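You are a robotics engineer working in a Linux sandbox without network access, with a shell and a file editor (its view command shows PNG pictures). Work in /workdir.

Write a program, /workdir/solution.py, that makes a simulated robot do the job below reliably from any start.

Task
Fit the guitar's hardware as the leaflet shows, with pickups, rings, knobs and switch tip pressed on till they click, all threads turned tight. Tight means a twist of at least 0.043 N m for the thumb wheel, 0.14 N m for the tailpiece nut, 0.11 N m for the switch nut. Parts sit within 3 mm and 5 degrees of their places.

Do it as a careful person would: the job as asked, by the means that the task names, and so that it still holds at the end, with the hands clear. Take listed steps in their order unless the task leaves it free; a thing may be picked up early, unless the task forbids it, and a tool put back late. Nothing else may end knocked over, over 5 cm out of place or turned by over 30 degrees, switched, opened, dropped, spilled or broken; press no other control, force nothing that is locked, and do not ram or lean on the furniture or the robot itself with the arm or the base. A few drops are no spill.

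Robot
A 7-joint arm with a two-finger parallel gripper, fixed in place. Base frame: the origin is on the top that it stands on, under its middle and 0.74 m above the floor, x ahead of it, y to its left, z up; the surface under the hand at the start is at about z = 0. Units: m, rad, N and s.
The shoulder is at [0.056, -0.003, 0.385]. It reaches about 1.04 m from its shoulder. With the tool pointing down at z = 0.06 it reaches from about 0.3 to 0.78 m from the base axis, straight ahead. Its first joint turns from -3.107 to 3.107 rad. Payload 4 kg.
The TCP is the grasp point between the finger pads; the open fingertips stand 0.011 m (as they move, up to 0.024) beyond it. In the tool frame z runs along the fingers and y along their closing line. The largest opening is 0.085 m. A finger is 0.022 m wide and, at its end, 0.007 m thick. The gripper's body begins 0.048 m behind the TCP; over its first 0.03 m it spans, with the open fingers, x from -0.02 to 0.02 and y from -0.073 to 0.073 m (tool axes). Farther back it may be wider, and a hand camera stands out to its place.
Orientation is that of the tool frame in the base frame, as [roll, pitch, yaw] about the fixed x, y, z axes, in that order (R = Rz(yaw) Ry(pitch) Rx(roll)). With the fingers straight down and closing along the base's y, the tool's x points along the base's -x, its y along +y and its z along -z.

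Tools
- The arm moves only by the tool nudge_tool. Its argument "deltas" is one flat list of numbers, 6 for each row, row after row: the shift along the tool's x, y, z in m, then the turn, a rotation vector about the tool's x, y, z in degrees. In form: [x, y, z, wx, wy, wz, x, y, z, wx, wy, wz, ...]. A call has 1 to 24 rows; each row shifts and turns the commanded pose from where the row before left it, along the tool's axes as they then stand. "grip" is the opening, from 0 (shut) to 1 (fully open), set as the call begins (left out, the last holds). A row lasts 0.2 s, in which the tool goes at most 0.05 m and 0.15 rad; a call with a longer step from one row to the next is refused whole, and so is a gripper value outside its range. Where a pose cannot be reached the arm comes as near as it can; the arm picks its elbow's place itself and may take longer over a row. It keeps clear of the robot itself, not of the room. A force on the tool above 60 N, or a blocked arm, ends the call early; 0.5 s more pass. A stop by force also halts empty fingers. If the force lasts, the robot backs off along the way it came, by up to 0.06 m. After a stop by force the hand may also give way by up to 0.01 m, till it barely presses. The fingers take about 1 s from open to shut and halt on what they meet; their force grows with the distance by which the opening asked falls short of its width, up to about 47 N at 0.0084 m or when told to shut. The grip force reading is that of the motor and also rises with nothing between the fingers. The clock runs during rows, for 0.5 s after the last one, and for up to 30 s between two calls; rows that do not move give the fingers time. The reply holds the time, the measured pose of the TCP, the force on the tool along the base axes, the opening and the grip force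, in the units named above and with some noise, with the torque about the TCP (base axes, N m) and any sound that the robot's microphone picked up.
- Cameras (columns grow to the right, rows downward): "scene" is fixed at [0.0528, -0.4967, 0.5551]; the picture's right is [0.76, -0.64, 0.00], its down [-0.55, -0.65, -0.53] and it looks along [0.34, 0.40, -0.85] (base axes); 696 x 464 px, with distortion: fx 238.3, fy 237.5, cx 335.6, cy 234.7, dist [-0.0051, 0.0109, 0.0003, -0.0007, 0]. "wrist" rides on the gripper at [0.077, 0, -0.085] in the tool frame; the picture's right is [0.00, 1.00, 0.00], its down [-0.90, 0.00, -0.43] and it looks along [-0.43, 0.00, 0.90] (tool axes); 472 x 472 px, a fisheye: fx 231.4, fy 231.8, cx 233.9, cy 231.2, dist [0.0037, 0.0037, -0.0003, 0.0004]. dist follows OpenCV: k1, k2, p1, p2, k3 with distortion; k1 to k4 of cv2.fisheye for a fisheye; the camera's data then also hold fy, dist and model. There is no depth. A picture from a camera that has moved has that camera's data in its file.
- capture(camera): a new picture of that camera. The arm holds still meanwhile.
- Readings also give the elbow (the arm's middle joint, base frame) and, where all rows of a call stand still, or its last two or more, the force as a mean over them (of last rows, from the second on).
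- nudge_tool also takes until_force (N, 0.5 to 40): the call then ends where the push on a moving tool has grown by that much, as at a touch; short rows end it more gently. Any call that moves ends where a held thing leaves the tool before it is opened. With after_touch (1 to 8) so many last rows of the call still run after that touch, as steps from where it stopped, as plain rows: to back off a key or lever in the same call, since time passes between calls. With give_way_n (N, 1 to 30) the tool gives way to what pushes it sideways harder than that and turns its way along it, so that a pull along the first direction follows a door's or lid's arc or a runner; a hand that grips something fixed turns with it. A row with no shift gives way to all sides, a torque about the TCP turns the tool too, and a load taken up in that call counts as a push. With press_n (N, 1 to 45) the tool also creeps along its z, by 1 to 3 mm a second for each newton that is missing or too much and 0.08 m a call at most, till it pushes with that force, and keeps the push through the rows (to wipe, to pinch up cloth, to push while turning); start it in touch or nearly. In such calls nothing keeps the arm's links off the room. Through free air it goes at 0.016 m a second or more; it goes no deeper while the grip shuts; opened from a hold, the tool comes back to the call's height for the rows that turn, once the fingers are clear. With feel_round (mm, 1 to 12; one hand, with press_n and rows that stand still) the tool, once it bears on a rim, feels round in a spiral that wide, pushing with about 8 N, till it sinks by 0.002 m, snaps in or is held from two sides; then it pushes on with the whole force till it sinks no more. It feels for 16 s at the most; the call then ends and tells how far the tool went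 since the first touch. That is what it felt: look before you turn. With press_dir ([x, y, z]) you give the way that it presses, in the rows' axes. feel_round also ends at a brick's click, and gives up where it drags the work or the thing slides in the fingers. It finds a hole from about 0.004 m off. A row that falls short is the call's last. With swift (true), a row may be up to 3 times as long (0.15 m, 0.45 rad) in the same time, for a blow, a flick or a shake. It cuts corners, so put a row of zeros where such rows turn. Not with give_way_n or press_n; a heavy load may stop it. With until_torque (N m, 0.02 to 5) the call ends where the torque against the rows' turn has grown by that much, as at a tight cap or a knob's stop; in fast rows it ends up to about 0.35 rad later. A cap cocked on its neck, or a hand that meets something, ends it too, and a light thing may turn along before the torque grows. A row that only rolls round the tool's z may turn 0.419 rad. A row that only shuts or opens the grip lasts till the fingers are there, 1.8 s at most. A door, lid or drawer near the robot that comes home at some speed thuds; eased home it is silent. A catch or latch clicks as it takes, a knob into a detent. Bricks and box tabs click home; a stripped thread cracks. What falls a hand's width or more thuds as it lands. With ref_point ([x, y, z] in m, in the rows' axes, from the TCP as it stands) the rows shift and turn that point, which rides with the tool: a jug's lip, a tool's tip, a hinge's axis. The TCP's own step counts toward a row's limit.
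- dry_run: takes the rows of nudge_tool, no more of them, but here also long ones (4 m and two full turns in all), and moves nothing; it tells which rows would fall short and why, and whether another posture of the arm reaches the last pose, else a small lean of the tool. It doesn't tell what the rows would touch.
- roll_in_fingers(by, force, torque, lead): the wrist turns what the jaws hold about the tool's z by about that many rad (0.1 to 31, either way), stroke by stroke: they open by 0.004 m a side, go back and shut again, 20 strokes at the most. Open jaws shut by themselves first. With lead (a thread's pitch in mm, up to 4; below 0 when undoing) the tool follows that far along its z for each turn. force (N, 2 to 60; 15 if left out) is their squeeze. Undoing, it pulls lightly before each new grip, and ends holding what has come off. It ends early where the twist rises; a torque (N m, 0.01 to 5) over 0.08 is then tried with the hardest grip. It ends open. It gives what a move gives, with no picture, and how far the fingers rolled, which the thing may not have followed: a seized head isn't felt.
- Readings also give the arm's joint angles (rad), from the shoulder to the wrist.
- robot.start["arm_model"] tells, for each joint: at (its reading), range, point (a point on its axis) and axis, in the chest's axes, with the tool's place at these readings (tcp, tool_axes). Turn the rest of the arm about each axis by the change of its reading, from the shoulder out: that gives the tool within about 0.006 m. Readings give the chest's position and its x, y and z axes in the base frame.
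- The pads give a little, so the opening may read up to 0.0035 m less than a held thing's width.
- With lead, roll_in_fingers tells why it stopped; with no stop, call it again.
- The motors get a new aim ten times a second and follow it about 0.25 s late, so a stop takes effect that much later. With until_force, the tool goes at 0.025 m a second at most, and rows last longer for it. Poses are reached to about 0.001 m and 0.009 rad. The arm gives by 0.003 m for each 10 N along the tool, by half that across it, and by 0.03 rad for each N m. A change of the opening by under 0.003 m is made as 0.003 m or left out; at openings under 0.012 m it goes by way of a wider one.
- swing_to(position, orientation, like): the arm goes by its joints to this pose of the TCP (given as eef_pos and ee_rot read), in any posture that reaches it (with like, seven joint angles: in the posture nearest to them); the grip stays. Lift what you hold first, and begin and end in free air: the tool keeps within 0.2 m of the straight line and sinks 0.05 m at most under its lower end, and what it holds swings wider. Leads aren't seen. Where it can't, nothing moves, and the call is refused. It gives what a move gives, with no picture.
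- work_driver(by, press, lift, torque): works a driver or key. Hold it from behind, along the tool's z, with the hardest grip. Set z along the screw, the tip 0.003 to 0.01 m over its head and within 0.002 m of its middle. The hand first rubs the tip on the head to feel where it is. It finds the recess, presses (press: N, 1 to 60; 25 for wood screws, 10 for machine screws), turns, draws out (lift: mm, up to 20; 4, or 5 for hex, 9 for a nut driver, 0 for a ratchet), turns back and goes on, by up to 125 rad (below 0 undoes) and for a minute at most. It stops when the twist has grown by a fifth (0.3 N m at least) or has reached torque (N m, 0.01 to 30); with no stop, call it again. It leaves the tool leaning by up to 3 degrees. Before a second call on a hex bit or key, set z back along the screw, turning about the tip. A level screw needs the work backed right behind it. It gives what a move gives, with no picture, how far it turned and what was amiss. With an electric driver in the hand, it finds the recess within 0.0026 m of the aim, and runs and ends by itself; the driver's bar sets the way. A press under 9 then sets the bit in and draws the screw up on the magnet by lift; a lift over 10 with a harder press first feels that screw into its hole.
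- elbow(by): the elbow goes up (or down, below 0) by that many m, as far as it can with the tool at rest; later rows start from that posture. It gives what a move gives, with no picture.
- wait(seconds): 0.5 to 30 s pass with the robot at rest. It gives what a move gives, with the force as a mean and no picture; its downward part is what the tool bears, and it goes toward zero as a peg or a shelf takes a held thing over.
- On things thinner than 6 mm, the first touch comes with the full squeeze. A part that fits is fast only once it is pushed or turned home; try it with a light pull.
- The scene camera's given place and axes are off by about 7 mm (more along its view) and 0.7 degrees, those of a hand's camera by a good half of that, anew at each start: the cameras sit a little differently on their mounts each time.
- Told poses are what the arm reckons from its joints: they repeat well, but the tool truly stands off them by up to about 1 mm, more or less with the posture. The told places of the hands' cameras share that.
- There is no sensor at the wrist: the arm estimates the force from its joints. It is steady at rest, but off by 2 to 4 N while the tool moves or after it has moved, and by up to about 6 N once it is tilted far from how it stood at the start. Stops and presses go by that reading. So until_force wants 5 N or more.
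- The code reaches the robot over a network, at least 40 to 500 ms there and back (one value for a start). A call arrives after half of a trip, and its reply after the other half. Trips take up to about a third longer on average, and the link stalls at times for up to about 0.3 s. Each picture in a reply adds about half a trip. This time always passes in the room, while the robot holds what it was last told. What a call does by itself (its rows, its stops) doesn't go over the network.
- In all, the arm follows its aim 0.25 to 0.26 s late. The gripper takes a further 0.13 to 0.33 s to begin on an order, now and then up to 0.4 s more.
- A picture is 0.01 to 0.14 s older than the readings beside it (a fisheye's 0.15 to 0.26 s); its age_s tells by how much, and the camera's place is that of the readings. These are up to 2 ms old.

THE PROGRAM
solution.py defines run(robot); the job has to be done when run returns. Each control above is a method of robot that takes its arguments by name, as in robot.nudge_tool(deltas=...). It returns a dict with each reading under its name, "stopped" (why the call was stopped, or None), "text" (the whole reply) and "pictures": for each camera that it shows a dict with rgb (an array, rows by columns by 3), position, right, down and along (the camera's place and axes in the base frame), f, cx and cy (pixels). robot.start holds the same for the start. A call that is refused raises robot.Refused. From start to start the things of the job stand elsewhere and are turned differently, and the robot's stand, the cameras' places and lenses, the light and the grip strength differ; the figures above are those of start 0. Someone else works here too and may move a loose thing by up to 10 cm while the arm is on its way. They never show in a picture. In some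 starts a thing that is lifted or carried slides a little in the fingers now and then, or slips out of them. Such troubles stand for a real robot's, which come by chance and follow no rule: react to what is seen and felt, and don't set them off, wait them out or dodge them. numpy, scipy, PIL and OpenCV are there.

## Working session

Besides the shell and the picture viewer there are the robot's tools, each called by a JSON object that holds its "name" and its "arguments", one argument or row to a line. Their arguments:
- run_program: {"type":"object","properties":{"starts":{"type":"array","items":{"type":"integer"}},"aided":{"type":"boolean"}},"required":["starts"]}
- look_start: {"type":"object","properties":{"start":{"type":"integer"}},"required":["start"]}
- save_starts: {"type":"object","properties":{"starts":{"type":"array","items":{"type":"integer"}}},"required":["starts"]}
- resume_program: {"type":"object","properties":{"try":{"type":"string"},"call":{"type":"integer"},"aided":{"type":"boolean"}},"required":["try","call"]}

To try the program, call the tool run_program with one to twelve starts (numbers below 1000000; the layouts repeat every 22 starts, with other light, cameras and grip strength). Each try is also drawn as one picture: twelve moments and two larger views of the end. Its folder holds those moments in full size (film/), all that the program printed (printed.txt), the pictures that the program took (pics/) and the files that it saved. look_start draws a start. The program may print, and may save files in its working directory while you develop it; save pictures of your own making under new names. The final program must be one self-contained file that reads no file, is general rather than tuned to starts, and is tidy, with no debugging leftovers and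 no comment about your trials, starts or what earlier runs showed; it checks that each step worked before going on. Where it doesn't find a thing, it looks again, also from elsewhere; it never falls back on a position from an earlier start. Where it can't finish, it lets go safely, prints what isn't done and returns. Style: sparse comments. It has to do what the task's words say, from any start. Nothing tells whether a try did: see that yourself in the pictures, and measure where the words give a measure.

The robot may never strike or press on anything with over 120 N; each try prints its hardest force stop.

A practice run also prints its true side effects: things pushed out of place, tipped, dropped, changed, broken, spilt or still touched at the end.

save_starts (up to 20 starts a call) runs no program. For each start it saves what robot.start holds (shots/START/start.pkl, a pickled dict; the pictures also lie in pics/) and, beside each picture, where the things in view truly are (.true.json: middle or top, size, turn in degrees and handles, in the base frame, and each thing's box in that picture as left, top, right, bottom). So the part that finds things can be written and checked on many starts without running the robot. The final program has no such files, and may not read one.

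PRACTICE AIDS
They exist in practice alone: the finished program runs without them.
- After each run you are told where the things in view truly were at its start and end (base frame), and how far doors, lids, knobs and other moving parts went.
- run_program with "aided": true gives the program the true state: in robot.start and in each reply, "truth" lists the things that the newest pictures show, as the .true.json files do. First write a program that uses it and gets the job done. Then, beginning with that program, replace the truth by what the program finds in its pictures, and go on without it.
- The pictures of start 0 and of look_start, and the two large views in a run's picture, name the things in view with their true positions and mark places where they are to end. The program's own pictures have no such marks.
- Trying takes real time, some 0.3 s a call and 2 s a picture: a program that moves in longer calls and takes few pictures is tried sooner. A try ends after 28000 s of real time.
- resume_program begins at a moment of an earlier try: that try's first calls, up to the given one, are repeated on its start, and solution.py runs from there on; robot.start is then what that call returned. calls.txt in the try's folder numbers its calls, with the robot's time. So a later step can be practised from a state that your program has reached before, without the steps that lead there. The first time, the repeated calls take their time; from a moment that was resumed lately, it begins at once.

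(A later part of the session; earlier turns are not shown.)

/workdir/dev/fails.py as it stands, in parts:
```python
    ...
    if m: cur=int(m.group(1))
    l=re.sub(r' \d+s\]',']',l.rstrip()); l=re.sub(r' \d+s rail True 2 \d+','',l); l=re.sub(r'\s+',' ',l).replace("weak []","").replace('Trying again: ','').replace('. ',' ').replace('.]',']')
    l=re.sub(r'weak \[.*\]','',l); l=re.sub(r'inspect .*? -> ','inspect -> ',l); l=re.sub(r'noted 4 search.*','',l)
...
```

{"name": "run_program", "arguments": {
  "starts": [1,5,9,2,10,13,3,4,11],
  "aided": true
}}

```text
start 1: the program crashed; ended at 249 s after 135 calls; force stops 0; side effects: none; picture: runs/045_start1/film.png
truly, at the start (base frame, m): guitar bridge middle [0.505, -0.174, 0.006], turned -14.0 degrees; guitar tailpiece middle [0.472, -0.357, 0.006], turned -1.0 degrees; switch plate middle [0.168, -0.235, 0.018], turned 90.0 degrees; guitar pickup middle [0.164, 0.43, 0.013], turned -82.0 degrees; pickup ring middle [0.403, -0.17, 0.004], turned -2.0 degrees; guitar pickup middle [0.4, 0.493, 0.013], turned 107.0 degrees; pickup ring middle [0.398, -0.342, 0.004], turned 6.0 degrees; thumb wheel middle [0.168, -0.135, 0.019], turned -90.0 degrees; tailpiece nut middle [0.106, -0.218, 0.007], turned -175.0 degrees; thumb wheel middle [0.168, -0.186, 0.019], turned -87.0 degrees; tailpiece nut middle [0.03, -0.324, 0.007], turned -10.0 degrees; volume knob middle [0.233, -0.135, 0.008], turned -90.0 degrees; volume knob middle [0.103, -0.448, 0.008], turned -146.0 degrees; tone knob middle [0.327, -0.202, 0.008], turned -92.0 degrees; tone knob middle [0.231, -0.212, 0.008], turned -82.0 degrees; switch nut middle [0.168, -0.284, 0.02], turned -102.0 degrees
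truly, at the end (base frame, m): guitar bridge middle [0.505, -0.174, 0.006], turned -14.0 degrees; guitar tailpiece middle [0.472, -0.357, 0.006], turned -1.0 degrees; switch plate middle [0.168, -0.235, 0.018], turned 90.0 degrees; guitar pickup middle [0.164, 0.43, 0.013], turned -82.0 degrees; pickup ring middle [0.403, -0.17, 0.004], turned -2.0 degrees; guitar pickup middle [0.4, 0.493, 0.013], turned 107.0 degrees; pickup ring middle [0.398, -0.342, 0.004], turned 6.0 degrees; thumb wheel middle [0.168, -0.135, 0.019], turned -90.0 degrees; tailpiece nut middle [0.106, -0.218, 0.007], turned -175.0 degrees; thumb wheel middle [0.168, -0.186, 0.019], turned -87.0 degrees; tailpiece nut middle [0.03, -0.324, 0.007], turned -10.0 degrees; volume knob middle [0.233, -0.135, 0.008], turned -90.0 degrees; volume knob middle [0.103, -0.448, 0.008], turned -146.0 degrees; tone knob middle [0.231, -0.212, 0.008], turned -82.0 degrees; switch nut middle [0.168, -0.284, 0.02], turned -102.0 degrees; switch tip middle [0.485, -0.261, 0.006], turned 43.0 degrees
ython3.13/pickle.py", line 1008, in _batch_setitems
    save(v)
    ~~~~^^^
    f(self, obj)  # Call unbound method with explicit self
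    ~^^^^^^^^^^^
    self._batch_appends(obj)
    ~~~~~~~~~~~~~~~~~~~^^^^^
    save(x)
    ~~~~^^^
    self.save_reduce(obj=obj, *rv)
    ~~~~~~~~~~~~~~~~^^^^^^^^^^^^^^
    save(state)
    ~~~~^^^^^^^
    f(self, obj)  # Call unbound method with explicit self
    ~^^^^^^^^^^^
    self._batch_setitems(obj.items())
    ~~~~~~~~~~~~~~~~~~~~^^^^^^^^^^^^^
    save(v)
    ~~~~^^^
    self.save_reduce(obj=obj, *rv)
    ~~~~~~~~~~~~~~~~^^^^^^^^^^^^^^
    save(cls)
    ~~~~^^^^^
    f(self, obj)  # Call unbound method with explicit self
    ~^^^^^^^^^^^
    return self.save_global(obj)
           ~~~~~~~~~~~~~~~~^^^^^
    raise PicklingError(
        "Can't pickle %r: it's not found as %s.%s" %
        (obj, module_name, name)) from None
_pickle.PicklingError: Can't pickle <class '<run_path>.Kind'>: it's not found as <run_path>.Kind

start 5: the program crashed; ended at 266 s after 143 calls; force stops 0; side effects: none; picture: runs/045_start5/film.png
truly, at the start (base frame, m): guitar bridge middle [0.502, -0.355, 0.006], turned 21.0 degrees; guitar tailpiece middle [0.49, -0.675, 0.006], turned 14.0 degrees; switch plate middle [0.168, -0.535, 0.018], turned 90.0 degrees; guitar pickup middle [0.356, 0.129, 0.013], turned 98.0 degrees; pickup ring middle [0.403, -0.47, 0.004], turned -2.0 degrees; guitar pickup middle [0.154, 0.129, 0.013], turned 47.0 degrees; pickup ring middle [0.499, -0.484, 0.004], turned -3.0 degrees; thumb wheel middle [0.168, -0.435, 0.019], turned -90.0 degrees; tailpiece nut middle [0.048, -0.652, 0.007], turned -83.0 degrees; thumb wheel middle [0.168, -0.485, 0.019], turned -90.0 degrees; tailpiece nut middle [0.008, -0.602, 0.007], turned -156.0 degrees; volume knob middle [0.233, -0.435, 0.008], turned -90.0 degrees; volume knob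 middle [0.089, -0.732, 0.008], turned -64.0 degrees; tone knob middle [0.247, -0.505, 0.008], turned -52.0 degrees; tone knob middle [0.003, -0.514, 0.008], turned -178.0 degrees; switch nut middle [0.168, -0.585, 0.02], turned -90.0 degrees
truly, at the end (base frame, m): guitar bridge middle [0.502, -0.355, 0.006], turned 21.0 degrees; guitar tailpiece middle [0.49, -0.675, 0.006], turned 14.0 degrees; switch plate middle [0.168, -0.535, 0.018], turned 90.0 degrees; guitar pickup middle [0.356, 0.129, 0.013], turned 98.0 degrees; pickup ring middle [0.403, -0.47, 0.004], turned -2.0 degrees; guitar pickup middle [0.154, 0.129, 0.013], turned 47.0 degrees; pickup ring middle [0.499, -0.484, 0.004], turned -3.0 degrees; thumb wheel middle [0.168, -0.435, 0.019], turned -90.0 degrees; tailpiece nut middle [0.048, -0.652, 0.007], turned -83.0 degrees; thumb wheel middle [0.168, -0.485, 0.019], turned -90.0 degrees; tailpiece nut middle [0.008, -0.602, 0.007], turned -156.0 degrees; volume knob middle [0.233, -0.435, 0.008], turned -90.0 degrees; volume knob middle [0.089, -0.732, 0.008], turned -64.0 degrees; tone knob middle [0.247, -0.505, 0.008], turned -52.0 degrees; tone knob middle [0.003, -0.514, 0.008], turned -178.0 degrees; switch nut middle [0.168, -0.585, 0.02], turned -90.0 degrees
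ython3.13/pickle.py", line 1008, in _batch_setitems
    save(v)
    ~~~~^^^
    f(self, obj)  # Call unbound method with explicit self
    ~^^^^^^^^^^^
    self._batch_appends(obj)
    ~~~~~~~~~~~~~~~~~~~^^^^^
    save(x)
    ~~~~^^^
    self.save_reduce(obj=obj, *rv)
    ~~~~~~~~~~~~~~~~^^^^^^^^^^^^^^
    save(state)
    ~~~~^^^^^^^
    f(self, obj)  # Call unbound method with explicit self
    ~^^^^^^^^^^^
    self._batch_setitems(obj.items())
    ~~~~~~~~~~~~~~~~~~~~^^^^^^^^^^^^^
    save(v)
    ~~~~^^^
    self.save_reduce(obj=obj, *rv)
    ~~~~~~~~~~~~~~~~^^^^^^^^^^^^^^
    save(cls)
    ~~~~^^^^^
    f(self, obj)  # Call unbound method with explicit self
    ~^^^^^^^^^^^
    return self.save_global(obj)
           ~~~~~~~~~~~~~~~~^^^^^
    raise PicklingError(
        "Can't pickle %r: it's not found as %s.%s" %
        (obj, module_name, name)) from None
_pickle.PicklingError: Can't pickle <class '<run_path>.Kind'>: it's not found as <run_path>.Kind

start 9: the program crashed; ended at 251 s after 141 calls; force stops 0; side effects: none; picture: runs/045_start9/film.png
truly, at the start (base frame, m): guitar bridge middle [0.513, -0.086, 0.006], turned -1.0 degrees; guitar tailpiece middle [0.49, -0.424, 0.006], turned -18.0 degrees; switch plate middle [0.168, -0.335, 0.018], turned 90.0 degrees; guitar pickup middle [0.163, 0.302, 0.013], turned -59.0 degrees; pickup ring middle [0.403, -0.27, 0.004], turned -2.0 degrees; guitar pickup middle [0.267, 0.341, 0.013], turned 45.0 degrees; pickup ring middle [0.326, -0.436, 0.004], turned -29.0 degrees; thumb wheel middle [0.168, -0.235, 0.019], turned -90.0 degrees; tailpiece nut middle [0.101, -0.532, 0.007], turned -11.0 degrees; thumb wheel middle [0.168, -0.285, 0.019], turned -90.0 degrees; tailpiece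 nut middle [0.044, -0.473, 0.007], turned 91.0 degrees; volume knob middle [0.233, -0.235, 0.008], turned -90.0 degrees; volume knob middle [0.24, -0.33, 0.008], turned -54.0 degrees; tone knob middle [0.101, -0.307, 0.008], turned 66.0 degrees; switch nut middle [0.168, -0.385, 0.02], turned -90.0 degrees; switch tip middle [0.506, -0.203, 0.006], turned -62.0 degrees
truly, at the end (base frame, m): guitar bridge middle [0.513, -0.086, 0.006], turned -1.0 degrees; guitar tailpiece middle [0.49, -0.424, 0.006], turned -18.0 degrees; switch plate middle [0.168, -0.335, 0.018], turned 90.0 degrees; guitar pickup middle [0.163, 0.302, 0.013], turned -59.0 degrees; pickup ring middle [0.403, -0.27, 0.004], turned -2.0 degrees; pickup ring middle [0.326, -0.436, 0.004], turned -29.0 degrees; thumb wheel middle [0.168, -0.235, 0.019], turned -90.0 degrees; tailpiece nut middle [0.101, -0.532, 0.007], turned -11.0 degrees; thumb wheel middle [0.168, -0.285, 0.019], turned -90.0 degrees; tailpiece nut middle [0.044, -0.473, 0.007], turned 91.0 degrees; volume knob middle [0.233, -0.235, 0.008], turned -90.0 degrees; volume knob middle [0.24, -0.33, 0.008], turned -54.0 degrees; tone knob middle [0.101, -0.307, 0.008], turned 66.0 degrees; tone knob middle [0.306, -0.326, 0.008], turned -116.0 degrees; switch nut middle [0.168, -0.385, 0.02], turned -90.0 degrees; switch tip middle [0.506, -0.203, 0.006], turned -62.0 degrees
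ython3.13/pickle.py", line 1008, in _batch_setitems
    save(v)
    ~~~~^^^
    f(self, obj)  # Call unbound method with explicit self
    ~^^^^^^^^^^^
    self._batch_appends(obj)
    ~~~~~~~~~~~~~~~~~~~^^^^^
    save(x)
    ~~~~^^^
    self.save_reduce(obj=obj, *rv)
    ~~~~~~~~~~~~~~~~^^^^^^^^^^^^^^
    save(state)
    ~~~~^^^^^^^
    f(self, obj)  # Call unbound method with explicit self
    ~^^^^^^^^^^^
    self._batch_setitems(obj.items())
    ~~~~~~~~~~~~~~~~~~~~^^^^^^^^^^^^^
    save(v)
    ~~~~^^^
    self.save_reduce(obj=obj, *rv)
    ~~~~~~~~~~~~~~~~^^^^^^^^^^^^^^
    save(cls)
    ~~~~^^^^^
    f(self, obj)  # Call unbound method with explicit self
    ~^^^^^^^^^^^
    return self.save_global(obj)
           ~~~~~~~~~~~~~~~~^^^^^
    raise PicklingError(
        "Can't pickle %r: it's not found as %s.%s" %
        (obj, module_name, name)) from None
_pickle.PicklingError: Can't pickle <class '<run_path>.Kind'>: it's not found as <run_path>.Kind

start 2: the program ran to its end; ended at 1391 s after 705 calls; force stops 0; side effects: none; picture: runs/045_start2/film.png
truly, at the start (base frame, m): guitar bridge middle [0.496, -0.175, 0.006], turned -21.0 degrees; guitar tailpiece middle [0.488, -0.431, 0.006], turned 172.0 degrees; switch plate middle [0.168, -0.335, 0.018], turned 90.0 degrees; guitar pickup middle [0.075, 0.407, 0.013], turned -34.0 degrees; pickup ring middle [0.403, -0.27, 0.004], turned -2.0 degrees; guitar pickup middle [0.458, 0.356, 0.013], turned -156.0 degrees; pickup ring middle [0.318, -0.29, 0.004], turned 9.0 degrees; thumb wheel middle [0.168, -0.235, 0.019], turned -90.0 degrees; tailpiece nut middle [0.047, -0.465, 0.007], turned 57.0 degrees; thumb wheel middle [0.157, -0.27, 0.011], turned -84.0 degrees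; tailpiece nut middle [-0.043, -0.418, 0.007], turned -20.0 degrees; volume knob middle [0.233, -0.235, 0.008], turned -90.0 degrees; volume knob middle [0.245, -0.333, 0.008], turned -123.0 degrees; tone knob middle [0.016, -0.291, 0.008], turned -21.0 degrees; tone knob middle [0.253, -0.398, 0.008], turned -84.0 degrees; switch nut middle [0.168, -0.385, 0.02], turned -90.0 degrees
truly, at the end (base frame, m): guitar bridge middle [0.304, 0.071, 0.053], turned 90.0 degrees; guitar tailpiece middle [0.302, 0.123, 0.049], turned -90.0 degrees; switch plate middle [0.168, -0.335, 0.018], turned 90.0 degrees; guitar pickup middle [0.075, 0.407, 0.013], turned -34.0 degrees; pickup ring middle [0.403, -0.27, 0.004], turned -2.0 degrees; guitar pickup middle [0.458, 0.356, 0.013], turned -156.0 degrees; pickup ring middle [0.318, -0.29, 0.004], turned 9.0 degrees; thumb wheel middle [0.168, -0.235, 0.019], turned -90.0 degrees; tailpiece nut middle [0.047, -0.465, 0.007], turned 57.0 degrees; thumb wheel middle [0.157, -0.27, 0.011], turned -84.0 degrees; tailpiece nut middle [-0.043, -0.418, 0.007], turned -20.0 degrees; volume knob middle [0.233, -0.235, 0.008], turned -90.0 degrees; volume knob middle [0.245, -0.333, 0.008], turned -123.0 degrees; tone knob middle [0.016, -0.291, 0.008], turned -21.0 degrees; tone knob middle [0.253, -0.398, 0.008], turned -84.0 degrees; switch nut middle [0.168, -0.385, 0.02], turned -90.0 degrees
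Not done: ['thumb wheel', 'thumb wheel', 'tailpiece nut', 'tailpiece nut', 'silver pickup', 'black pickup', 'pickup ring', 'pickup ring', 'switch plate', 'switch nut', 'switch tip', 'gold knob', 'gold knob', 'black knob', 'black knob'] cpu 115 MB 338

start 10: the program ran to its end; ended at 1653 s after 830 calls; force stops 0; side effects: wj switch tip on the floor; picture: runs/045_start10/film.png
truly, at the start (base frame, m): guitar bridge middle [0.485, -0.421, 0.006], turned 11.0 degrees; guitar tailpiece middle [0.505, -0.27, 0.006], turned -16.0 degrees; switch plate middle [0.168, -0.335, 0.018], turned 90.0 degrees; guitar pickup middle [0.273, 0.411, 0.013], turned 133.0 degrees; pickup ring middle [0.403, -0.27, 0.004], turned -2.0 degrees; guitar pickup middle [0.401, 0.329, 0.013], turned 102.0 degrees; pickup ring middle [0.357, -0.412, 0.004], turned 7.0 degrees; thumb wheel middle [0.155, -0.249, 0.011], turned -94.0 degrees; tailpiece nut middle [0.083, -0.258, 0.007], turned 12.0 degrees; thumb wheel middle [0.168, -0.285, 0.019], turned -90.0 degrees; tailpiece nut middle [0.038, -0.456, 0.007], turned -17.0 degrees; volume knob middle [0.498, -0.147, 0.008], turned -134.0 degrees; tone knob middle [0.267, -0.349, 0.008], turned -60.0 degrees; tone knob middle [0.11, -0.433, 0.008], turned -94.0 degrees; switch nut middle [0.168, -0.385, 0.02], turned -90.0 degrees; switch tip middle [0.005, -0.524, 0.006], turned 122.0 degrees
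truly, at the end (base frame, m): guitar bridge middle [0.304, 0.071, 0.053], turned 90.0 degrees; guitar tailpiece middle [0.303, 0.123, 0.049], turned 90.0 degrees; switch plate middle [0.168, -0.335, 0.018], turned 90.0 degrees; guitar pickup middle [0.273, 0.411, 0.013], turned 133.0 degrees; pickup ring middle [0.403, -0.27, 0.004], turned -2.0 degrees; guitar pickup middle [0.401, 0.329, 0.013], turned 102.0 degrees; pickup ring middle [0.357, -0.412, 0.004], turned 7.0 degrees; thumb wheel middle [0.155, -0.249, 0.011], turned -94.0 degrees; tailpiece nut middle [0.083, -0.258, 0.007], turned 12.0 degrees; thumb wheel middle [0.168, -0.285, 0.019], turned -90.0 degrees; tailpiece nut middle [0.038, -0.456, 0.007], turned -17.0 degrees; volume knob middle [0.498, -0.147, 0.008], turned -134.0 degrees; tone knob middle [0.267, -0.349, 0.008], turned -60.0 degrees; tone knob middle [0.11, -0.433, 0.008], turned -94.0 degrees; switch nut middle [0.168, -0.385, 0.02], turned -90.0 degrees; electric guitar middle [0.301, -0.228, 0.037], turned -90.0 degrees
Not done: ['thumb wheel', 'thumb wheel', 'tailpiece nut', 'tailpiece nut', 'silver pickup', 'black pickup', 'pickup ring', 'pickup ring', 'switch plate', 'switch nut', 'switch tip', 'gold knob', 'gold knob', 'black knob', 'black knob'] cpu 247 MB 337

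start 13: the program ran to its end; ended at 1061 s after 511 calls; force stops 0; side effects: none; picture: runs/045_start13/film.png
truly, at the start (base frame, m): guitar bridge middle [0.498, -0.168, 0.006], turned -28.0 degrees; guitar tailpiece middle [0.503, -0.376, 0.006], turned -8.0 degrees; switch plate middle [0.168, -0.335, 0.018], turned 90.0 degrees; guitar pickup middle [0.263, 0.366, 0.013], turned -51.0 degrees; pickup ring middle [0.403, -0.27, 0.004], turned -2.0 degrees; guitar pickup middle [0.374, 0.36, 0.013], turned 30.0 degrees; pickup ring middle [0.359, -0.451, 0.004], turned -12.0 degrees; thumb wheel middle [0.168, -0.235, 0.019], turned -90.0 degrees; tailpiece nut middle [-0.038, -0.283, 0.007], turned 76.0 degrees; thumb wheel middle [0.18, -0.274, 0.011], turned -86.0 degrees; tailpiece nut middle [0.03, -0.397, 0.007], turned 37.0 degrees; volume knob middle [0.233, -0.235, 0.008], turned -90.0 degrees; volume knob middle [0.028, -0.56, 0.008], turned 37.0 degrees; tone knob middle [0.331, -0.304, 0.008], turned -110.0 degrees; tone knob middle [0.116, -0.307, 0.008], turned -101.0 degrees; switch nut middle [0.168, -0.385, 0.02], turned -90.0 degrees
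truly, at the end (base frame, m): guitar bridge middle [0.303, 0.071, 0.053], turned 90.0 degrees; guitar tailpiece middle [0.303, 0.123, 0.049], turned 90.0 degrees; switch plate middle [0.168, -0.335, 0.018], turned 90.0 degrees; guitar pickup middle [0.263, 0.366, 0.013], turned -51.0 degrees; pickup ring middle [0.403, -0.27, 0.004], turned -2.0 degrees; guitar pickup middle [0.374, 0.36, 0.013], turned 30.0 degrees; pickup ring middle [0.359, -0.451, 0.004], turned -12.0 degrees; thumb wheel middle [0.168, -0.235, 0.019], turned -90.0 degrees; tailpiece nut middle [-0.038, -0.283, 0.007], turned 76.0 degrees; thumb wheel middle [0.18, -0.274, 0.011], turned -86.0 degrees; tailpiece nut middle [0.03, -0.397, 0.007], turned 37.0 degrees; volume knob middle [0.233, -0.235, 0.008], turned -90.0 degrees; volume knob middle [0.028, -0.56, 0.008], turned 37.0 degrees; tone knob middle [0.331, -0.304, 0.008], turned -110.0 degrees; tone knob middle [0.116, -0.307, 0.008], turned -101.0 degrees; switch nut middle [0.168, -0.385, 0.02], turned -90.0 degrees
Not done: ['thumb wheel', 'thumb wheel', 'tailpiece nut', 'tailpiece nut', 'silver pickup', 'black pickup', 'pickup ring', 'pickup ring', 'switch plate', 'switch nut', 'switch tip', 'gold knob', 'gold knob', 'black knob', 'black knob'] cpu 81 MB 338

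start 3: the program ran to its end; ended at 2163 s after 912 calls; force stops 0; side effects: none; picture: runs/045_start3/film.png
truly, at the start (base frame, m): guitar bridge middle [0.492, -0.248, 0.006], turned -19.0 degrees; guitar tailpiece middle [0.496, -0.455, 0.006], turned 158.0 degrees; switch plate middle [0.168, -0.335, 0.018], turned 90.0 degrees; guitar pickup middle [0.041, 0.271, 0.013], turned -76.0 degrees; pickup ring middle [0.403, -0.27, 0.004], turned -2.0 degrees; guitar pickup middle [0.24, 0.359, 0.013], turned 57.0 degrees; pickup ring middle [0.32, -0.397, 0.004], turned -20.0 degrees; thumb wheel middle [0.172, -0.246, 0.016], turned -84.0 degrees; tailpiece nut middle [0.052, -0.398, 0.007], turned -161.0 degrees; thumb wheel middle [0.168, -0.285, 0.019], turned -90.0 degrees; tailpiece nut middle [0.088, -0.281, 0.007], turned 94.0 degrees; volume knob middle [0.023, -0.486, 0.008], turned 149.0 degrees; volume knob middle [0.231, -0.229, 0.008], turned -105.0 degrees; tone knob middle [0.512, -0.34, 0.008], turned -81.0 degrees; tone knob middle [0.162, -0.429, 0.008], turned -63.0 degrees; switch nut middle [0.168, -0.385, 0.02], turned -90.0 degrees
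truly, at the end (base frame, m): guitar bridge middle [0.492, -0.248, 0.006], turned -19.0 degrees; guitar tailpiece middle [0.496, -0.455, 0.006], turned 158.0 degrees; switch plate middle [0.376, -0.113, 0.045], turned 100.0 degrees; guitar pickup middle [0.041, 0.271, 0.013], turned -76.0 degrees; pickup ring middle [0.403, -0.27, 0.004], turned -2.0 degrees; guitar pickup middle [0.24, 0.359, 0.013], turned 57.0 degrees; pickup ring middle [0.32, -0.397, 0.004], turned -20.0 degrees; thumb wheel middle [0.172, -0.246, 0.016], turned -84.0 degrees; tailpiece nut middle [0.052, -0.398, 0.007], turned -161.0 degrees; thumb wheel middle [0.168, -0.285, 0.019], turned -90.0 degrees; tailpiece nut middle [0.088, -0.281, 0.007], turned 94.0 degrees; volume knob middle [0.023, -0.486, 0.008], turned 149.0 degrees; volume knob middle [0.231, -0.229, 0.008], turned -105.0 degrees; tone knob middle [0.512, -0.34, 0.008], turned -81.0 degrees; tone knob middle [0.162, -0.429, 0.008], turned -63.0 degrees; switch nut middle [0.376, -0.112, 0.051], turned -70.0 degrees
Not done: ['thumb wheel', 'thumb wheel', 'tailpiece', 'tailpiece nut', 'tailpiece nut', 'bridge', 'silver pickup', 'black pickup', 'pickup ring', 'pickup ring', 'switch tip', 'gold knob', 'gold knob', 'black knob', 'black knob'] cpu 48 MB 341

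start 4: the program ran to its end; ended at 1233 s after 597 calls; force stops 0; side effects: none; picture: runs/045_start4/film.png
truly, at the start (base frame, m): guitar bridge middle [0.494, -0.168, 0.006], turned 2.0 degrees; guitar tailpiece middle [0.499, -0.386, 0.006], turned 14.0 degrees; switch plate middle [0.168, -0.285, 0.018], turned 90.0 degrees; guitar pickup middle [0.289, 0.41, 0.013], turned 94.0 degrees; pickup ring middle [0.403, -0.22, 0.004], turned -2.0 degrees; guitar pickup middle [0.063, 0.319, 0.013], turned -46.0 degrees; pickup ring middle [0.422, -0.357, 0.004], turned 12.0 degrees; thumb wheel middle [0.168, -0.185, 0.019], turned -90.0 degrees; tailpiece nut middle [0.043, -0.363, 0.007], turned -81.0 degrees; thumb wheel middle [0.156, -0.233, 0.015], turned -90.0 degrees; tailpiece nut middle [0.231, -0.348, 0.007], turned -124.0 degrees; volume knob middle [0.233, -0.185, 0.008], turned -90.0 degrees; volume knob middle [0.064, -0.406, 0.008], turned -157.0 degrees; tone knob middle [0.243, -0.292, 0.008], turned -82.0 degrees; tone knob middle [0.499, -0.283, 0.008], turned 163.0 degrees; switch nut middle [0.168, -0.335, 0.02], turned -90.0 degrees
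truly, at the end (base frame, m): guitar bridge middle [0.494, -0.168, 0.006], turned 2.0 degrees; guitar tailpiece middle [0.499, -0.386, 0.006], turned 14.0 degrees; switch plate middle [0.38, -0.062, 0.045], turned 133.0 degrees; guitar pickup middle [0.289, 0.41, 0.013], turned 94.0 degrees; pickup ring middle [0.403, -0.22, 0.004], turned -2.0 degrees; guitar pickup middle [0.063, 0.319, 0.013], turned -46.0 degrees; pickup ring middle [0.422, -0.357, 0.004], turned 12.0 degrees; thumb wheel middle [0.168, -0.185, 0.019], turned -90.0 degrees; tailpiece nut middle [0.043, -0.363, 0.007], turned -81.0 degrees; thumb wheel middle [0.156, -0.233, 0.015], turned -90.0 degrees; tailpiece nut middle [0.231, -0.348, 0.007], turned -124.0 degrees; volume knob middle [0.233, -0.185, 0.008], turned -90.0 degrees; volume knob middle [0.064, -0.406, 0.008], turned -157.0 degrees; tone knob middle [0.243, -0.292, 0.008], turned -82.0 degrees; tone knob middle [0.499, -0.283, 0.008], turned 163.0 degrees; switch nut middle [0.38, -0.062, 0.051], turned 100.0 degrees
Not done: ['thumb wheel', 'thumb wheel', 'tailpiece', 'tailpiece nut', 'tailpiece nut', 'bridge', 'silver pickup', 'black pickup', 'pickup ring', 'pickup ring', 'switch tip', 'gold knob', 'gold knob', 'black knob', 'black knob'] cpu 42 MB 348

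start 11: the program ran to its end; ended at 1166 s after 572 calls; force stops 0; side effects: none; picture: runs/045_start11/film.png
truly, at the start (base frame, m): guitar bridge middle [0.486, -0.222, 0.006], turned -19.0 degrees; guitar tailpiece middle [0.479, -0.423, 0.006], turned 2.0 degrees; switch plate middle [0.168, -0.335, 0.018], turned 90.0 degrees; guitar pickup middle [0.386, 0.34, 0.013], turned -176.0 degrees; pickup ring middle [0.403, -0.27, 0.004], turned -2.0 degrees; guitar pickup middle [0.295, 0.394, 0.013], turned 120.0 degrees; pickup ring middle [0.321, -0.422, 0.004], turned -24.0 degrees; thumb wheel middle [0.166, -0.251, 0.011], turned -93.0 degrees; tailpiece nut middle [0.057, -0.255, 0.007], turned -160.0 degrees; thumb wheel middle [0.168, -0.285, 0.019], turned -90.0 degrees; volume knob middle [0.233, -0.235, 0.008], turned -90.0 degrees; volume knob middle [-0.01, -0.478, 0.008], turned 137.0 degrees; tone knob middle [0.082, -0.372, 0.008], turned -142.0 degrees; tone knob middle [0.005, -0.398, 0.008], turned 15.0 degrees; switch nut middle [0.167, -0.384, 0.02], turned -88.0 degrees; switch tip middle [0.493, -0.313, 0.006], turned 178.0 degrees
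truly, at the end (base frame, m): guitar bridge middle [0.486, -0.222, 0.006], turned -19.0 degrees; guitar tailpiece middle [0.479, -0.423, 0.006], turned 2.0 degrees; switch plate middle [0.38, -0.112, 0.045], turned 126.0 degrees; guitar pickup middle [0.386, 0.34, 0.013], turned -176.0 degrees; pickup ring middle [0.403, -0.27, 0.004], turned -2.0 degrees; guitar pickup middle [0.295, 0.394, 0.013], turned 120.0 degrees; pickup ring middle [0.321, -0.422, 0.004], turned -24.0 degrees; thumb wheel middle [0.166, -0.251, 0.011], turned -93.0 degrees; tailpiece nut middle [0.057, -0.255, 0.007], turned -160.0 degrees; thumb wheel middle [0.168, -0.285, 0.019], turned -90.0 degrees; volume knob middle [0.233, -0.235, 0.008], turned -90.0 degrees; volume knob middle [-0.01, -0.478, 0.008], turned 137.0 degrees; tone knob middle [0.082, -0.372, 0.008], turned -142.0 degrees; tone knob middle [0.005, -0.398, 0.008], turned 15.0 degrees; switch nut middle [0.379, -0.112, 0.051], turned 155.0 degrees; switch tip middle [0.493, -0.313, 0.006], turned 178.0 degrees
Not done: ['thumb wheel', 'thumb wheel', 'tailpiece', 'tailpiece nut', 'tailpiece nut', 'bridge', 'silver pickup', 'black pickup', 'pickup ring', 'pickup ring', 'switch tip', 'gold knob', 'gold knob', 'black knob', 'black knob'] cpu 40 MB 327
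```

```bash
cd /workdir; for n in 2 10 13; do echo "== $n"; cut -c1-210 runs/045_start$n/log.txt | sed 's/  */ /g; s/rail True 2//' ; done
```

```text
== 2
[0 0s] group B2
[41 62s] guitar [303.5 -79.3 0.2] mount [-3.1 0.2 -0.9 3.7 -1.6 4.8] gains [8.6 9. 9.6]
[124 200s] noted 22 survey 28s  17 lack [] weak []
[140 248s] inspect bridge 0.47 [193. -96. 6.] t0 -> bridge 1.00 [192. -96. 6.] t0 err [0.2 0.1 0. ] dyaw -0 tilt 0
[140 248s] pick [68.7 31.5] w 14 25 
>>> Trying again: the fingers missed the bridge
[165 292s] noted 4 search bridge 1.00 [192. -96. 6.] t0 9s  17 lack [] weak []
[165 292s] found ['bridge 0.65 [ 185. -176. 6.] t0'] truth [([185, -175, 6], 0)]
[180 320s] inspect bridge 0.65 [ 185. -176. 6.] t0 -> bridge 1.00 [ 185. -176. 6.] t0 err [ 0.5 -0.2 0. ] dyaw 0 tilt 0
[180 320s] pick [69.3 31.5] w 14 25 
>>> Trying again: swing_to was refused: it found no way there; nothing moved
[198 363s] put down bridge 1.00 [-350. -430. 6.] t0 [49.5 31.4]
[214 385s] inspect bridge 1.00 [-350. -430. 6.] t0 -> bridge 1.00 [-349. -430. 6.] t0 err [ 0.5 -0.8 0. ] dyaw 1 tilt 0
[214 385s] pick [49.8 25.8] w 14 25 
[236 435s] put down bridge 1.00 [-193. -529. 44.] t90* [-207.5 -60.2]
[250 462s] inspect bridge 1.00 [-193. -529. 44.] t90* -> None None
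[263 482s] noted 4 search bridge 1.00 [-193. -529. 44.] t90* 36s  17 lack [] weak []
[263 482s] found ['bridge 0.51 [-233. -508. 7.] t180*'] truth []
[283 537s] inspect bridge 0.51 [-233. -508. 7.] t180* -> bridge 1.00 [-233. -508. 7.] t180* 
[283 537s] pick [-27.3 31.5] w 14 25 
[305 582s] put down bridge 1.00 [-289. -530. 44.] t90* [ 28.4 -57.1]
[321 609s] inspect bridge 1.00 [-289. -530. 44.] t90* -> bridge 1.00 [-291. -531. 44.] t90* err [ 0.4 -0.5 -0. ] dyaw -1 tilt 90
[321 609s] pick [-61.9 20.6] w 12 23 
[343 675s] put down bridge 1.00 [-351. -529. 7.] t90* [-222.5 -60.4]
[343 675s] ON SIDE
[364 711s] inspect bridge 1.00 [-351. -529. 7.] t90* -> bridge 1.00 [-351. -531. 8.] t90* err [-0.4 -0.8 0.7] dyaw 1 tilt 90
[364 711s] pick [-41.3 31.5] w 12 23 
>>> Trying again: swing_to was refused: it found no way there; nothing moved
[384 760s] put down bridge 1.00 [-171. -490. 44.] t90* [-205.3 -57.3]
[398 787s] inspect bridge 1.00 [-171. -490. 44.] t90* -> bridge 1.00 [-170. -491. 44.] t90* err [-0.2 -0.4 -0.3] dyaw -0 tilt 90
[398 787s] pick [65. 10.3] w 14 25 
[417 836s] put down bridge 1.00 [-314. -527. 6.] t0* [-218.8 -60.3]
[438 874s] inspect bridge 1.00 [-314. -527. 6.] t0* -> bridge 1.00 [-311. -529. 6.] t0* err [ 0.8 0.2 -0. ] dyaw -0 tilt 0
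[438 874s] pick [-39.1 10.3] w 14 25 
[457 913s] put on [-180. 10.1]
[457 913s] BAR ON
[473 936s] inspect tailpiece 0.60 [ 183. -353. 6.] t0 -> tailpiece 1.00 [ 183. -353. 6.] t0 err [-0.2 -0.4 0. ] dyaw 0 tilt 0
[473 936s] pick [-97.6 31.5] w 18 29 
[494 993s] put down tailpiece 1.00 [ 150. -429. 51.] t90* [ 70.4 -57.4]
[510 1020s] inspect tailpiece 1.00 [ 150. -429. 51.] t90* -> tailpiece 1.00 [ 150. -430. 51.] t90* err [-0.2 -0.5 0. ] dyaw -0 tilt 90
[510 1020s] pick [-20.1 25.8] w 12 23 
[532 1074s] put down tailpiece 1.00 [-229. -490. 9.] t90* [ 34. -60.2]
[553 1112s] inspect tailpiece 1.00 [-229. -490. 9.] t90* -> tailpiece 1.00 [-230. -491. 9.] t90* err [0.4 0.1 0. ] dyaw -90 tilt 90
[553 1112s] ON SIDE
[574 1143s] inspect tailpiece 1.00 [-230. -491. 9.] t90* -> tailpiece 1.00 [-230. -491. 9.] t90* err [0.4 0.2 0. ] dyaw -90 tilt 90
[582 1160s] drag tailpiece 1.00 [-230. -491. 9.] t90* True tailpiece 1.00 [-222. -491. 9.] t90* [-269.8 -0.2]
[603 1190s] inspect tailpiece 1.00 [-222. -491. 9.] t90* -> tailpiece 1.00 [-222. -493. 9.] t90* err [0.6 0.1 0. ] dyaw 0 tilt 90
[603 1190s] pick [-145.8 31.5] w 12 23 
[625 1236s] put down tailpiece 1.00 [-191. -490. 51.] t90* [-206.9 -57.6]
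[641 1264s] inspect tailpiece 1.00 [-191. -490. 51.] t90* -> tailpiece 1.00 [-190. -490. 51.] t90* err [-0.3 -0.2 0. ] dyaw -0 tilt 90
[641 1264s] pick [-117. 20.6] w 18 29 
[659 1311s] put down tailpiece 1.00 [-351. -509. 6.] t0* [-222.6 -60.3]
[680 1347s] inspect tailpiece 1.00 [-351. -509. 6.] t0* -> tailpiece 1.00 [-350. -510. 6.] t0* err [0.5 0.4 0. ] dyaw 0 tilt 0
[680 1347s] pick [-222.7 5.7] w 18 29 
[698 1384s] put on [-179.7 5.6]
[698 1384s] BAR ON
>>> Not done: ['thumb wheel', 'thumb wheel', 'tailpiece nut', 'tailpiece nut', 'silver pickup', 'black pickup', 'pickup ring', 'pickup ring', 'switch plate', 'switch nut', 'switch tip', 'gold knob', 'gold knob'
== 10
[0 0s] group B10
[41 66s] guitar [302.9 -78.8 -0.1] mount [ 0.9 -2.4 3.8 1.5 -5.4 -5.5] gains [10.2 10.2 10.5]
[121 190s] noted 22 survey 27s  17 lack [] weak ['gold knob 0.26 [ -10. -321. 8.] t0']
[137 237s] inspect bridge 0.41 [ 183. -342. 6.] t0 -> bridge 1.00 [ 182. -342. 6.] t0 err [-0.6 0. 0. ] dyaw 0 tilt 0
[137 237s] pick [-78.5 25.8] w 14 25 
[156 292s] put down bridge 1.00 [ 171. -387. 44.] t90* [ 74.1 -60.2]
[171 317s] inspect bridge 1.00 [ 171. -387. 44.] t90* -> None None
[185 337s] noted 4 search bridge 1.00 [ 171. -387. 44.] t90* 38s  17 lack [] weak ['gold knob 0.26 [ -10. -321. 8.] t0']
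[185 337s] found ['bridge 0.45 [ 184. -342. 7.] t180*'] truth []
[205 395s] inspect bridge 0.45 [ 184. -342. 7.] t180* -> bridge 1.00 [ 184. -342. 7.] t180* 
[205 395s] pick [74. 25.8] w 14 25 
[220 434s] put down bridge 1.00 [ 171. -387. 44.] t90* [ 73.9 -60.1]
[234 456s] inspect bridge 1.00 [ 171. -387. 44.] t90* -> bridge 1.00 [ 154. -387. 7.] t90* err [-0.3 0.5 -0.3] dyaw 1 tilt 90
[234 456s] ON SIDE
[254 486s] inspect bridge 1.00 [ 154. -387. 7.] t90* -> bridge 1.00 [ 154. -387. 8.] t90* err [0.4 0.5 0.8] dyaw -73 tilt 90
[254 486s] pick [-196.8 -0. ] w 12 23 
[270 519s] put down bridge 1.00 [ 150. -310. 7.] t90* [-224.7 -0.1]
[291 548s] inspect bridge 1.00 [ 150. -310. 7.] t90* -> bridge 1.00 [ 150. -310. 7.] t90* err [ 0.3 -0.2 0.2] dyaw -90 tilt 90
[291 548s] pick [-224.9 25.8] w 12 23 
[308 589s] put down bridge 1.00 [-153. -489. 44.] t90* [-203.5 -59.9]
[324 615s] inspect bridge 1.00 [-153. -489. 44.] t90* -> bridge 1.00 [-153. -488. 45.] t90* err [0.1 0.3 1.2] dyaw -0 tilt 90
[324 615s] pick [66.9 10.3] w 14 25 
[342 665s] put down bridge 1.00 [-134. -471. 6.] t0* [-172.5 -60.2]
[364 702s] inspect bridge 1.00 [-134. -471. 6.] t0* -> bridge 1.00 [-130. -470. 7.] t0* err [-0.3 0.1 0.6] dyaw -0 tilt 0
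[364 702s] pick [-172.3 10.3] w 14 25 
[384 741s] put on [-180.2 10.1]
[384 741s] BAR ON
[400 764s] inspect tailpiece 0.48 [ 203. -191. 6.] t0 -> tailpiece 1.00 [ 203. -191. 6.] t0 err [0.1 0. 0. ] dyaw -0 tilt 0
[400 764s] pick [73.6 31.5] w 18 29 
>>> Trying again: the tailpiece left the fingers
[425 804s] noted 4 search tailpiece 1.00 [ 203. -190. 38.] t0* 28s  16 lack [] weak ['gold knob 0.26 [ -10. -321. 8.] t0']
[425 804s] found ['tailpiece 0.49 [ 202. -192. 6.] t0*'] truth [([203, -192, 6], 0)]
[445 859s] inspect tailpiece 0.49 [ 202. -192. 6.] t0* -> tailpiece 1.00 [ 202. -192. 6.] t0* err [-0.5 -0.1 0. ] dyaw -1 tilt 0
[445 859s] pick [-106.7 25.8] w 18 29 
[462 901s] put down tailpiece 1.00 [-173. -528. 51.] t90* [-205.9 -60.3]
[477 927s] inspect tailpiece 1.00 [-173. -528. 51.] t90* -> tailpiece 1.00 [-173. -529. 51.] t90* err [-0.1 -0.3 0. ] dyaw 1 tilt 90
[477 927s] pick [-115.4 25.8] w 12 23 
>>> Trying again: the tailpiece left the fingers
[505 984s] noted 4 search tailpiece 1.00 [-205. -417. 108.] t90* 29s  16 lack [] weak ['gold knob 0.26 [ -10. -321. 8.] t0']
[505 984s] found ['tailpiece 0.34 [-245. -426. 6.] t0*'] truth [([-245, -426, 6], 180)]
[525 1039s] inspect tailpiece 0.34 [-245. -426. 6.] t0* -> tailpiece 1.00 [-245. -426. 6.] t0* err [-0.2 -0.5 0. ] dyaw -0 tilt 180
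[525 1039s] pick [19.7 31.5] w 18 29 
[543 1087s] put down tailpiece 1.00 [-211. -489. 51.] t90* [-209.4 -57.2]
[559 1112s] inspect tailpiece 1.00 [-211. -489. 51.] t90* -> tailpiece 1.00 [-211. -490. 51.] t90* err [-0.3 -0.2 0. ] dyaw -0 tilt 90
[559 1112s] pick [-119.3 25.8] w 12 23 
[576 1156s] put down tailpiece 1.00 [-151. -470. 9.] t90* [-174.4 -60.1]
[598 1193s] inspect tailpiece 1.00 [-151. -470. 9.] t90* -> tailpiece 1.00 [-149. -470. 9.] t90* err [-0.1 -0.2 0. ] dyaw 89 tilt 90
[598 1193s] ON SIDE
[619 1220s] inspect tailpiece 1.00 [-149. -470. 9.] t90* -> tailpiece 1.00 [-149. -470. 9.] t90* err [-0.2 -0.1 0. ] dyaw 78 tilt 90
[619 1220s] pick [ 5.3 31.5] w 12 23 
>>> Trying again: the tailpiece left the fingers
[644 1259s] noted 4 search tailpiece 1.00 [-149. -470. 39.] t90* 35s  16 lack [] weak ['gold knob 0.26 [ -10. -321. 8.] t0']
[644 1259s] found ['tailpiece 0.55 [-149. -470. 9.] t90*'] truth [([-149, -470, 9], 90)]
[664 1315s] inspect tailpiece 0.55 [-149. -470. 9.] t90* -> tailpiece 1.00 [-149. -470. 9.] t90* err [-0.2 -0.4 0. ] dyaw -89 tilt 90
[664 1315s] pick [ 5.5 43. ] w 12 23 
>>> Trying again: the fingers missed the tailpiece
[688 1351s] noted 4 search tailpiece 1.00 [-149. -470. 9.] t90* 34s  16 lack [] weak ['gold knob 0.26 [ -10. -321. 8.] t0']
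[688 1351s] found ['tailpiece 0.47 [-237. -424. 9.] t90*'] truth [([-236, -424, 9], 90)]
[708 1407s] inspect tailpiece 0.47 [-237. -424. 9.] t90* -> tailpiece 1.00 [-236. -424. 9.] t90* err [-0.6 -0.4 0. ] dyaw -12 tilt 90
[708 1407s] pick [ 5.2 31.5] w 12 23 
>>> Trying again: swing_to was refused: it found no way there; nothing moved
>>> Trying again: swing_to was refused: it found no way there; nothing moved
[726 1455s] put down tailpiece 1.00 [-251. -529. 51.] t90* [-213.7 -57.2]
[742 1481s] inspect tailpiece 1.00 [-251. -529. 51.] t90* -> tailpiece 1.00 [-251. -530. 51.] t90* err [-0.3 -0.3 0. ] dyaw 1 tilt 90
[749 1498s] drag tailpiece 1.00 [-251. -530. 51.] t90* True tailpiece 1.00 [-243. -530. 51.] t90* [45. -0.3]
[762 1517s] inspect tailpiece 1.00 [-243. -530. 51.] t90* -> tailpiece 1.00 [-251. -530. 51.] t90* err [-0.5 -0.3 0. ] dyaw 0 tilt 90
[762 1517s] pick [-123.7 20.6] w 18 29 
[780 1564s] put down tailpiece 1.00 [-151. -509. 6.] t0* [-203.7 -60.2]
[801 1602s] inspect tailpiece 1.00 [-151. -509. 6.] t0* -> tailpiece 1.00 [-150. -510. 6.] t0* err [-0.4 -0.1 0. ] dyaw 0 tilt 0
[801 1602s] pick [-203.5 5.7] w 18 29 
[823 1645s] put on [-180.1 5.6]
[823 1645s] BAR ON
>>> Not done: ['thumb wheel', 'thumb wheel', 'tailpiece nut', 'tailpiece nut', 'silver pickup', 'black pickup', 'pickup ring', 'pickup ring', 'switch plate', 'switch nut', 'switch tip', 'gold knob', 'gold knob'
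== 13
[0 0s] group B13
[41 70s] guitar [301.9 -79.2 0. ] mount [-0.7 -2.9 -1.1 -1.4 -6. -7.5] gains [8. 8.6 9.3]
[124 221s] noted 22 survey 27s  17 lack [] weak ['tailpiece nut 0.32 [-340. -202. 6.] t0']
[140 272s] inspect bridge 0.50 [195. -89. 6.] t0 -> bridge 1.00 [195. -89. 6.] t0 err [-0.9 0.2 0. ] dyaw -0 tilt 0
[140 272s] pick [61.6 31.5] w 14 25 
[162 324s] put down bridge 1.00 [-351. -430. 44.] t90* [-195.8 -57.4]
[177 352s] inspect bridge 1.00 [-351. -430. 44.] t90* -> bridge 1.00 [-350. -431. 44.] t90* err [ 0.3 1. -0.3] dyaw 1 tilt 90
[177 352s] pick [74.7 20.6] w 12 23 
[194 400s] put down bridge 1.00 [-231. -549. 7.] t90* [-211.6 -60.2]
[215 440s] inspect bridge 1.00 [-231. -549. 7.] t90* -> bridge 1.00 [-231. -549. 6.] t90* err [ 0.5 0.5 -0.7] dyaw -0 tilt 90
[215 440s] ON SIDE
[236 473s] inspect bridge 1.00 [-231. -549. 6.] t90* -> bridge 1.00 [-231. -549. 7.] t90* err [ 0.6 0.6 -0.4] dyaw -0 tilt 90
[236 473s] pick [-32. 31.5] w 12 23 
[254 516s] put down bridge 1.00 [-329. -550. 44.] t90* [ 24.8 -57.1]
[269 546s] inspect bridge 1.00 [-329. -550. 44.] t90* -> bridge 1.00 [-333. -552. 43.] t90* err [ 0.7 0.9 -0.9] dyaw -2 tilt 90
[269 546s] pick [-69.3 2.3] w 14 25 
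[288 603s] put down bridge 1.00 [-365. -395. 6.] t0* [19.5 48.8]
[309 640s] inspect bridge 1.00 [-365. -395. 6.] t0* -> bridge 1.00 [-356. -393. 5.] t0* err [ 0.9 0.4 -1. ] dyaw -0 tilt 0
[309 640s] pick [19.9 10.3] w 14 25 
[327 678s] put on [-180.1 10. ]
[327 678s] BAR ON
[343 704s] inspect tailpiece 0.57 [ 199. -296. 6.] t0 -> tailpiece 1.00 [ 200. -296. 6.] t0 err [-0.8 0.7 0. ] dyaw 0 tilt 0
[343 704s] pick [82.4 31.5] w 18 29 
[360 747s] put down tailpiece 1.00 [ 170. -529. 51.] t90* [ 66.8 -57.3]
[377 774s] inspect tailpiece 1.00 [ 170. -529. 51.] t90* -> tailpiece 1.00 [ 171. -529. 51.] t90* err [-0.7 0.7 0. ] dyaw -0 tilt 90
[377 774s] pick [-23.1 25.8] w 12 23 
[397 822s] put down tailpiece 1.00 [ 150. -529. 9.] t90* [ 65.5 -60.2]
[418 861s] inspect tailpiece 1.00 [ 150. -529. 9.] t90* -> tailpiece 1.00 [ 150. -530. 9.] t90* err [-1. 0.4 0. ] dyaw -50 tilt 90
[418 861s] ON SIDE
[439 894s] inspect tailpiece 1.00 [ 150. -530. 9.] t90* -> tailpiece 1.00 [ 150. -530. 8.] t90* err [-0.8 0.5 -1.1] dyaw -62 tilt 90
[439 894s] pick [-114.7 31.5] w 12 23 
>>> Trying again: the tailpiece left the fingers
[467 947s] noted 4 search tailpiece 1.00 [ 150. -531. 40.] t90* 28s  16 lack [] weak ['tailpiece nut 0.32 [-340. -202. 6.] t0']
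[467 947s] found ['tailpiece 0.57 [ 173. -545. 6.] t0*'] truth [([174, -546, 6], 0)]
[487 1007s] inspect tailpiece 0.57 [ 173. -545. 6.] t0* -> tailpiece 1.00 [ 174. -545. 6.] t0* err [-0.1 0.9 0. ] dyaw -0 tilt 0
[487 1007s] pick [-115.3 20.6] w 18 29 
[506 1052s] put on [-180. 20.5]
[506 1052s] BAR ON
>>> Not done: ['thumb wheel', 'thumb wheel', 'tailpiece nut', 'tailpiece nut', 'silver pickup', 'black pickup', 'pickup ring', 'pickup ring', 'switch plate', 'switch nut', 'switch tip', 'gold knob', 'gold knob'
```

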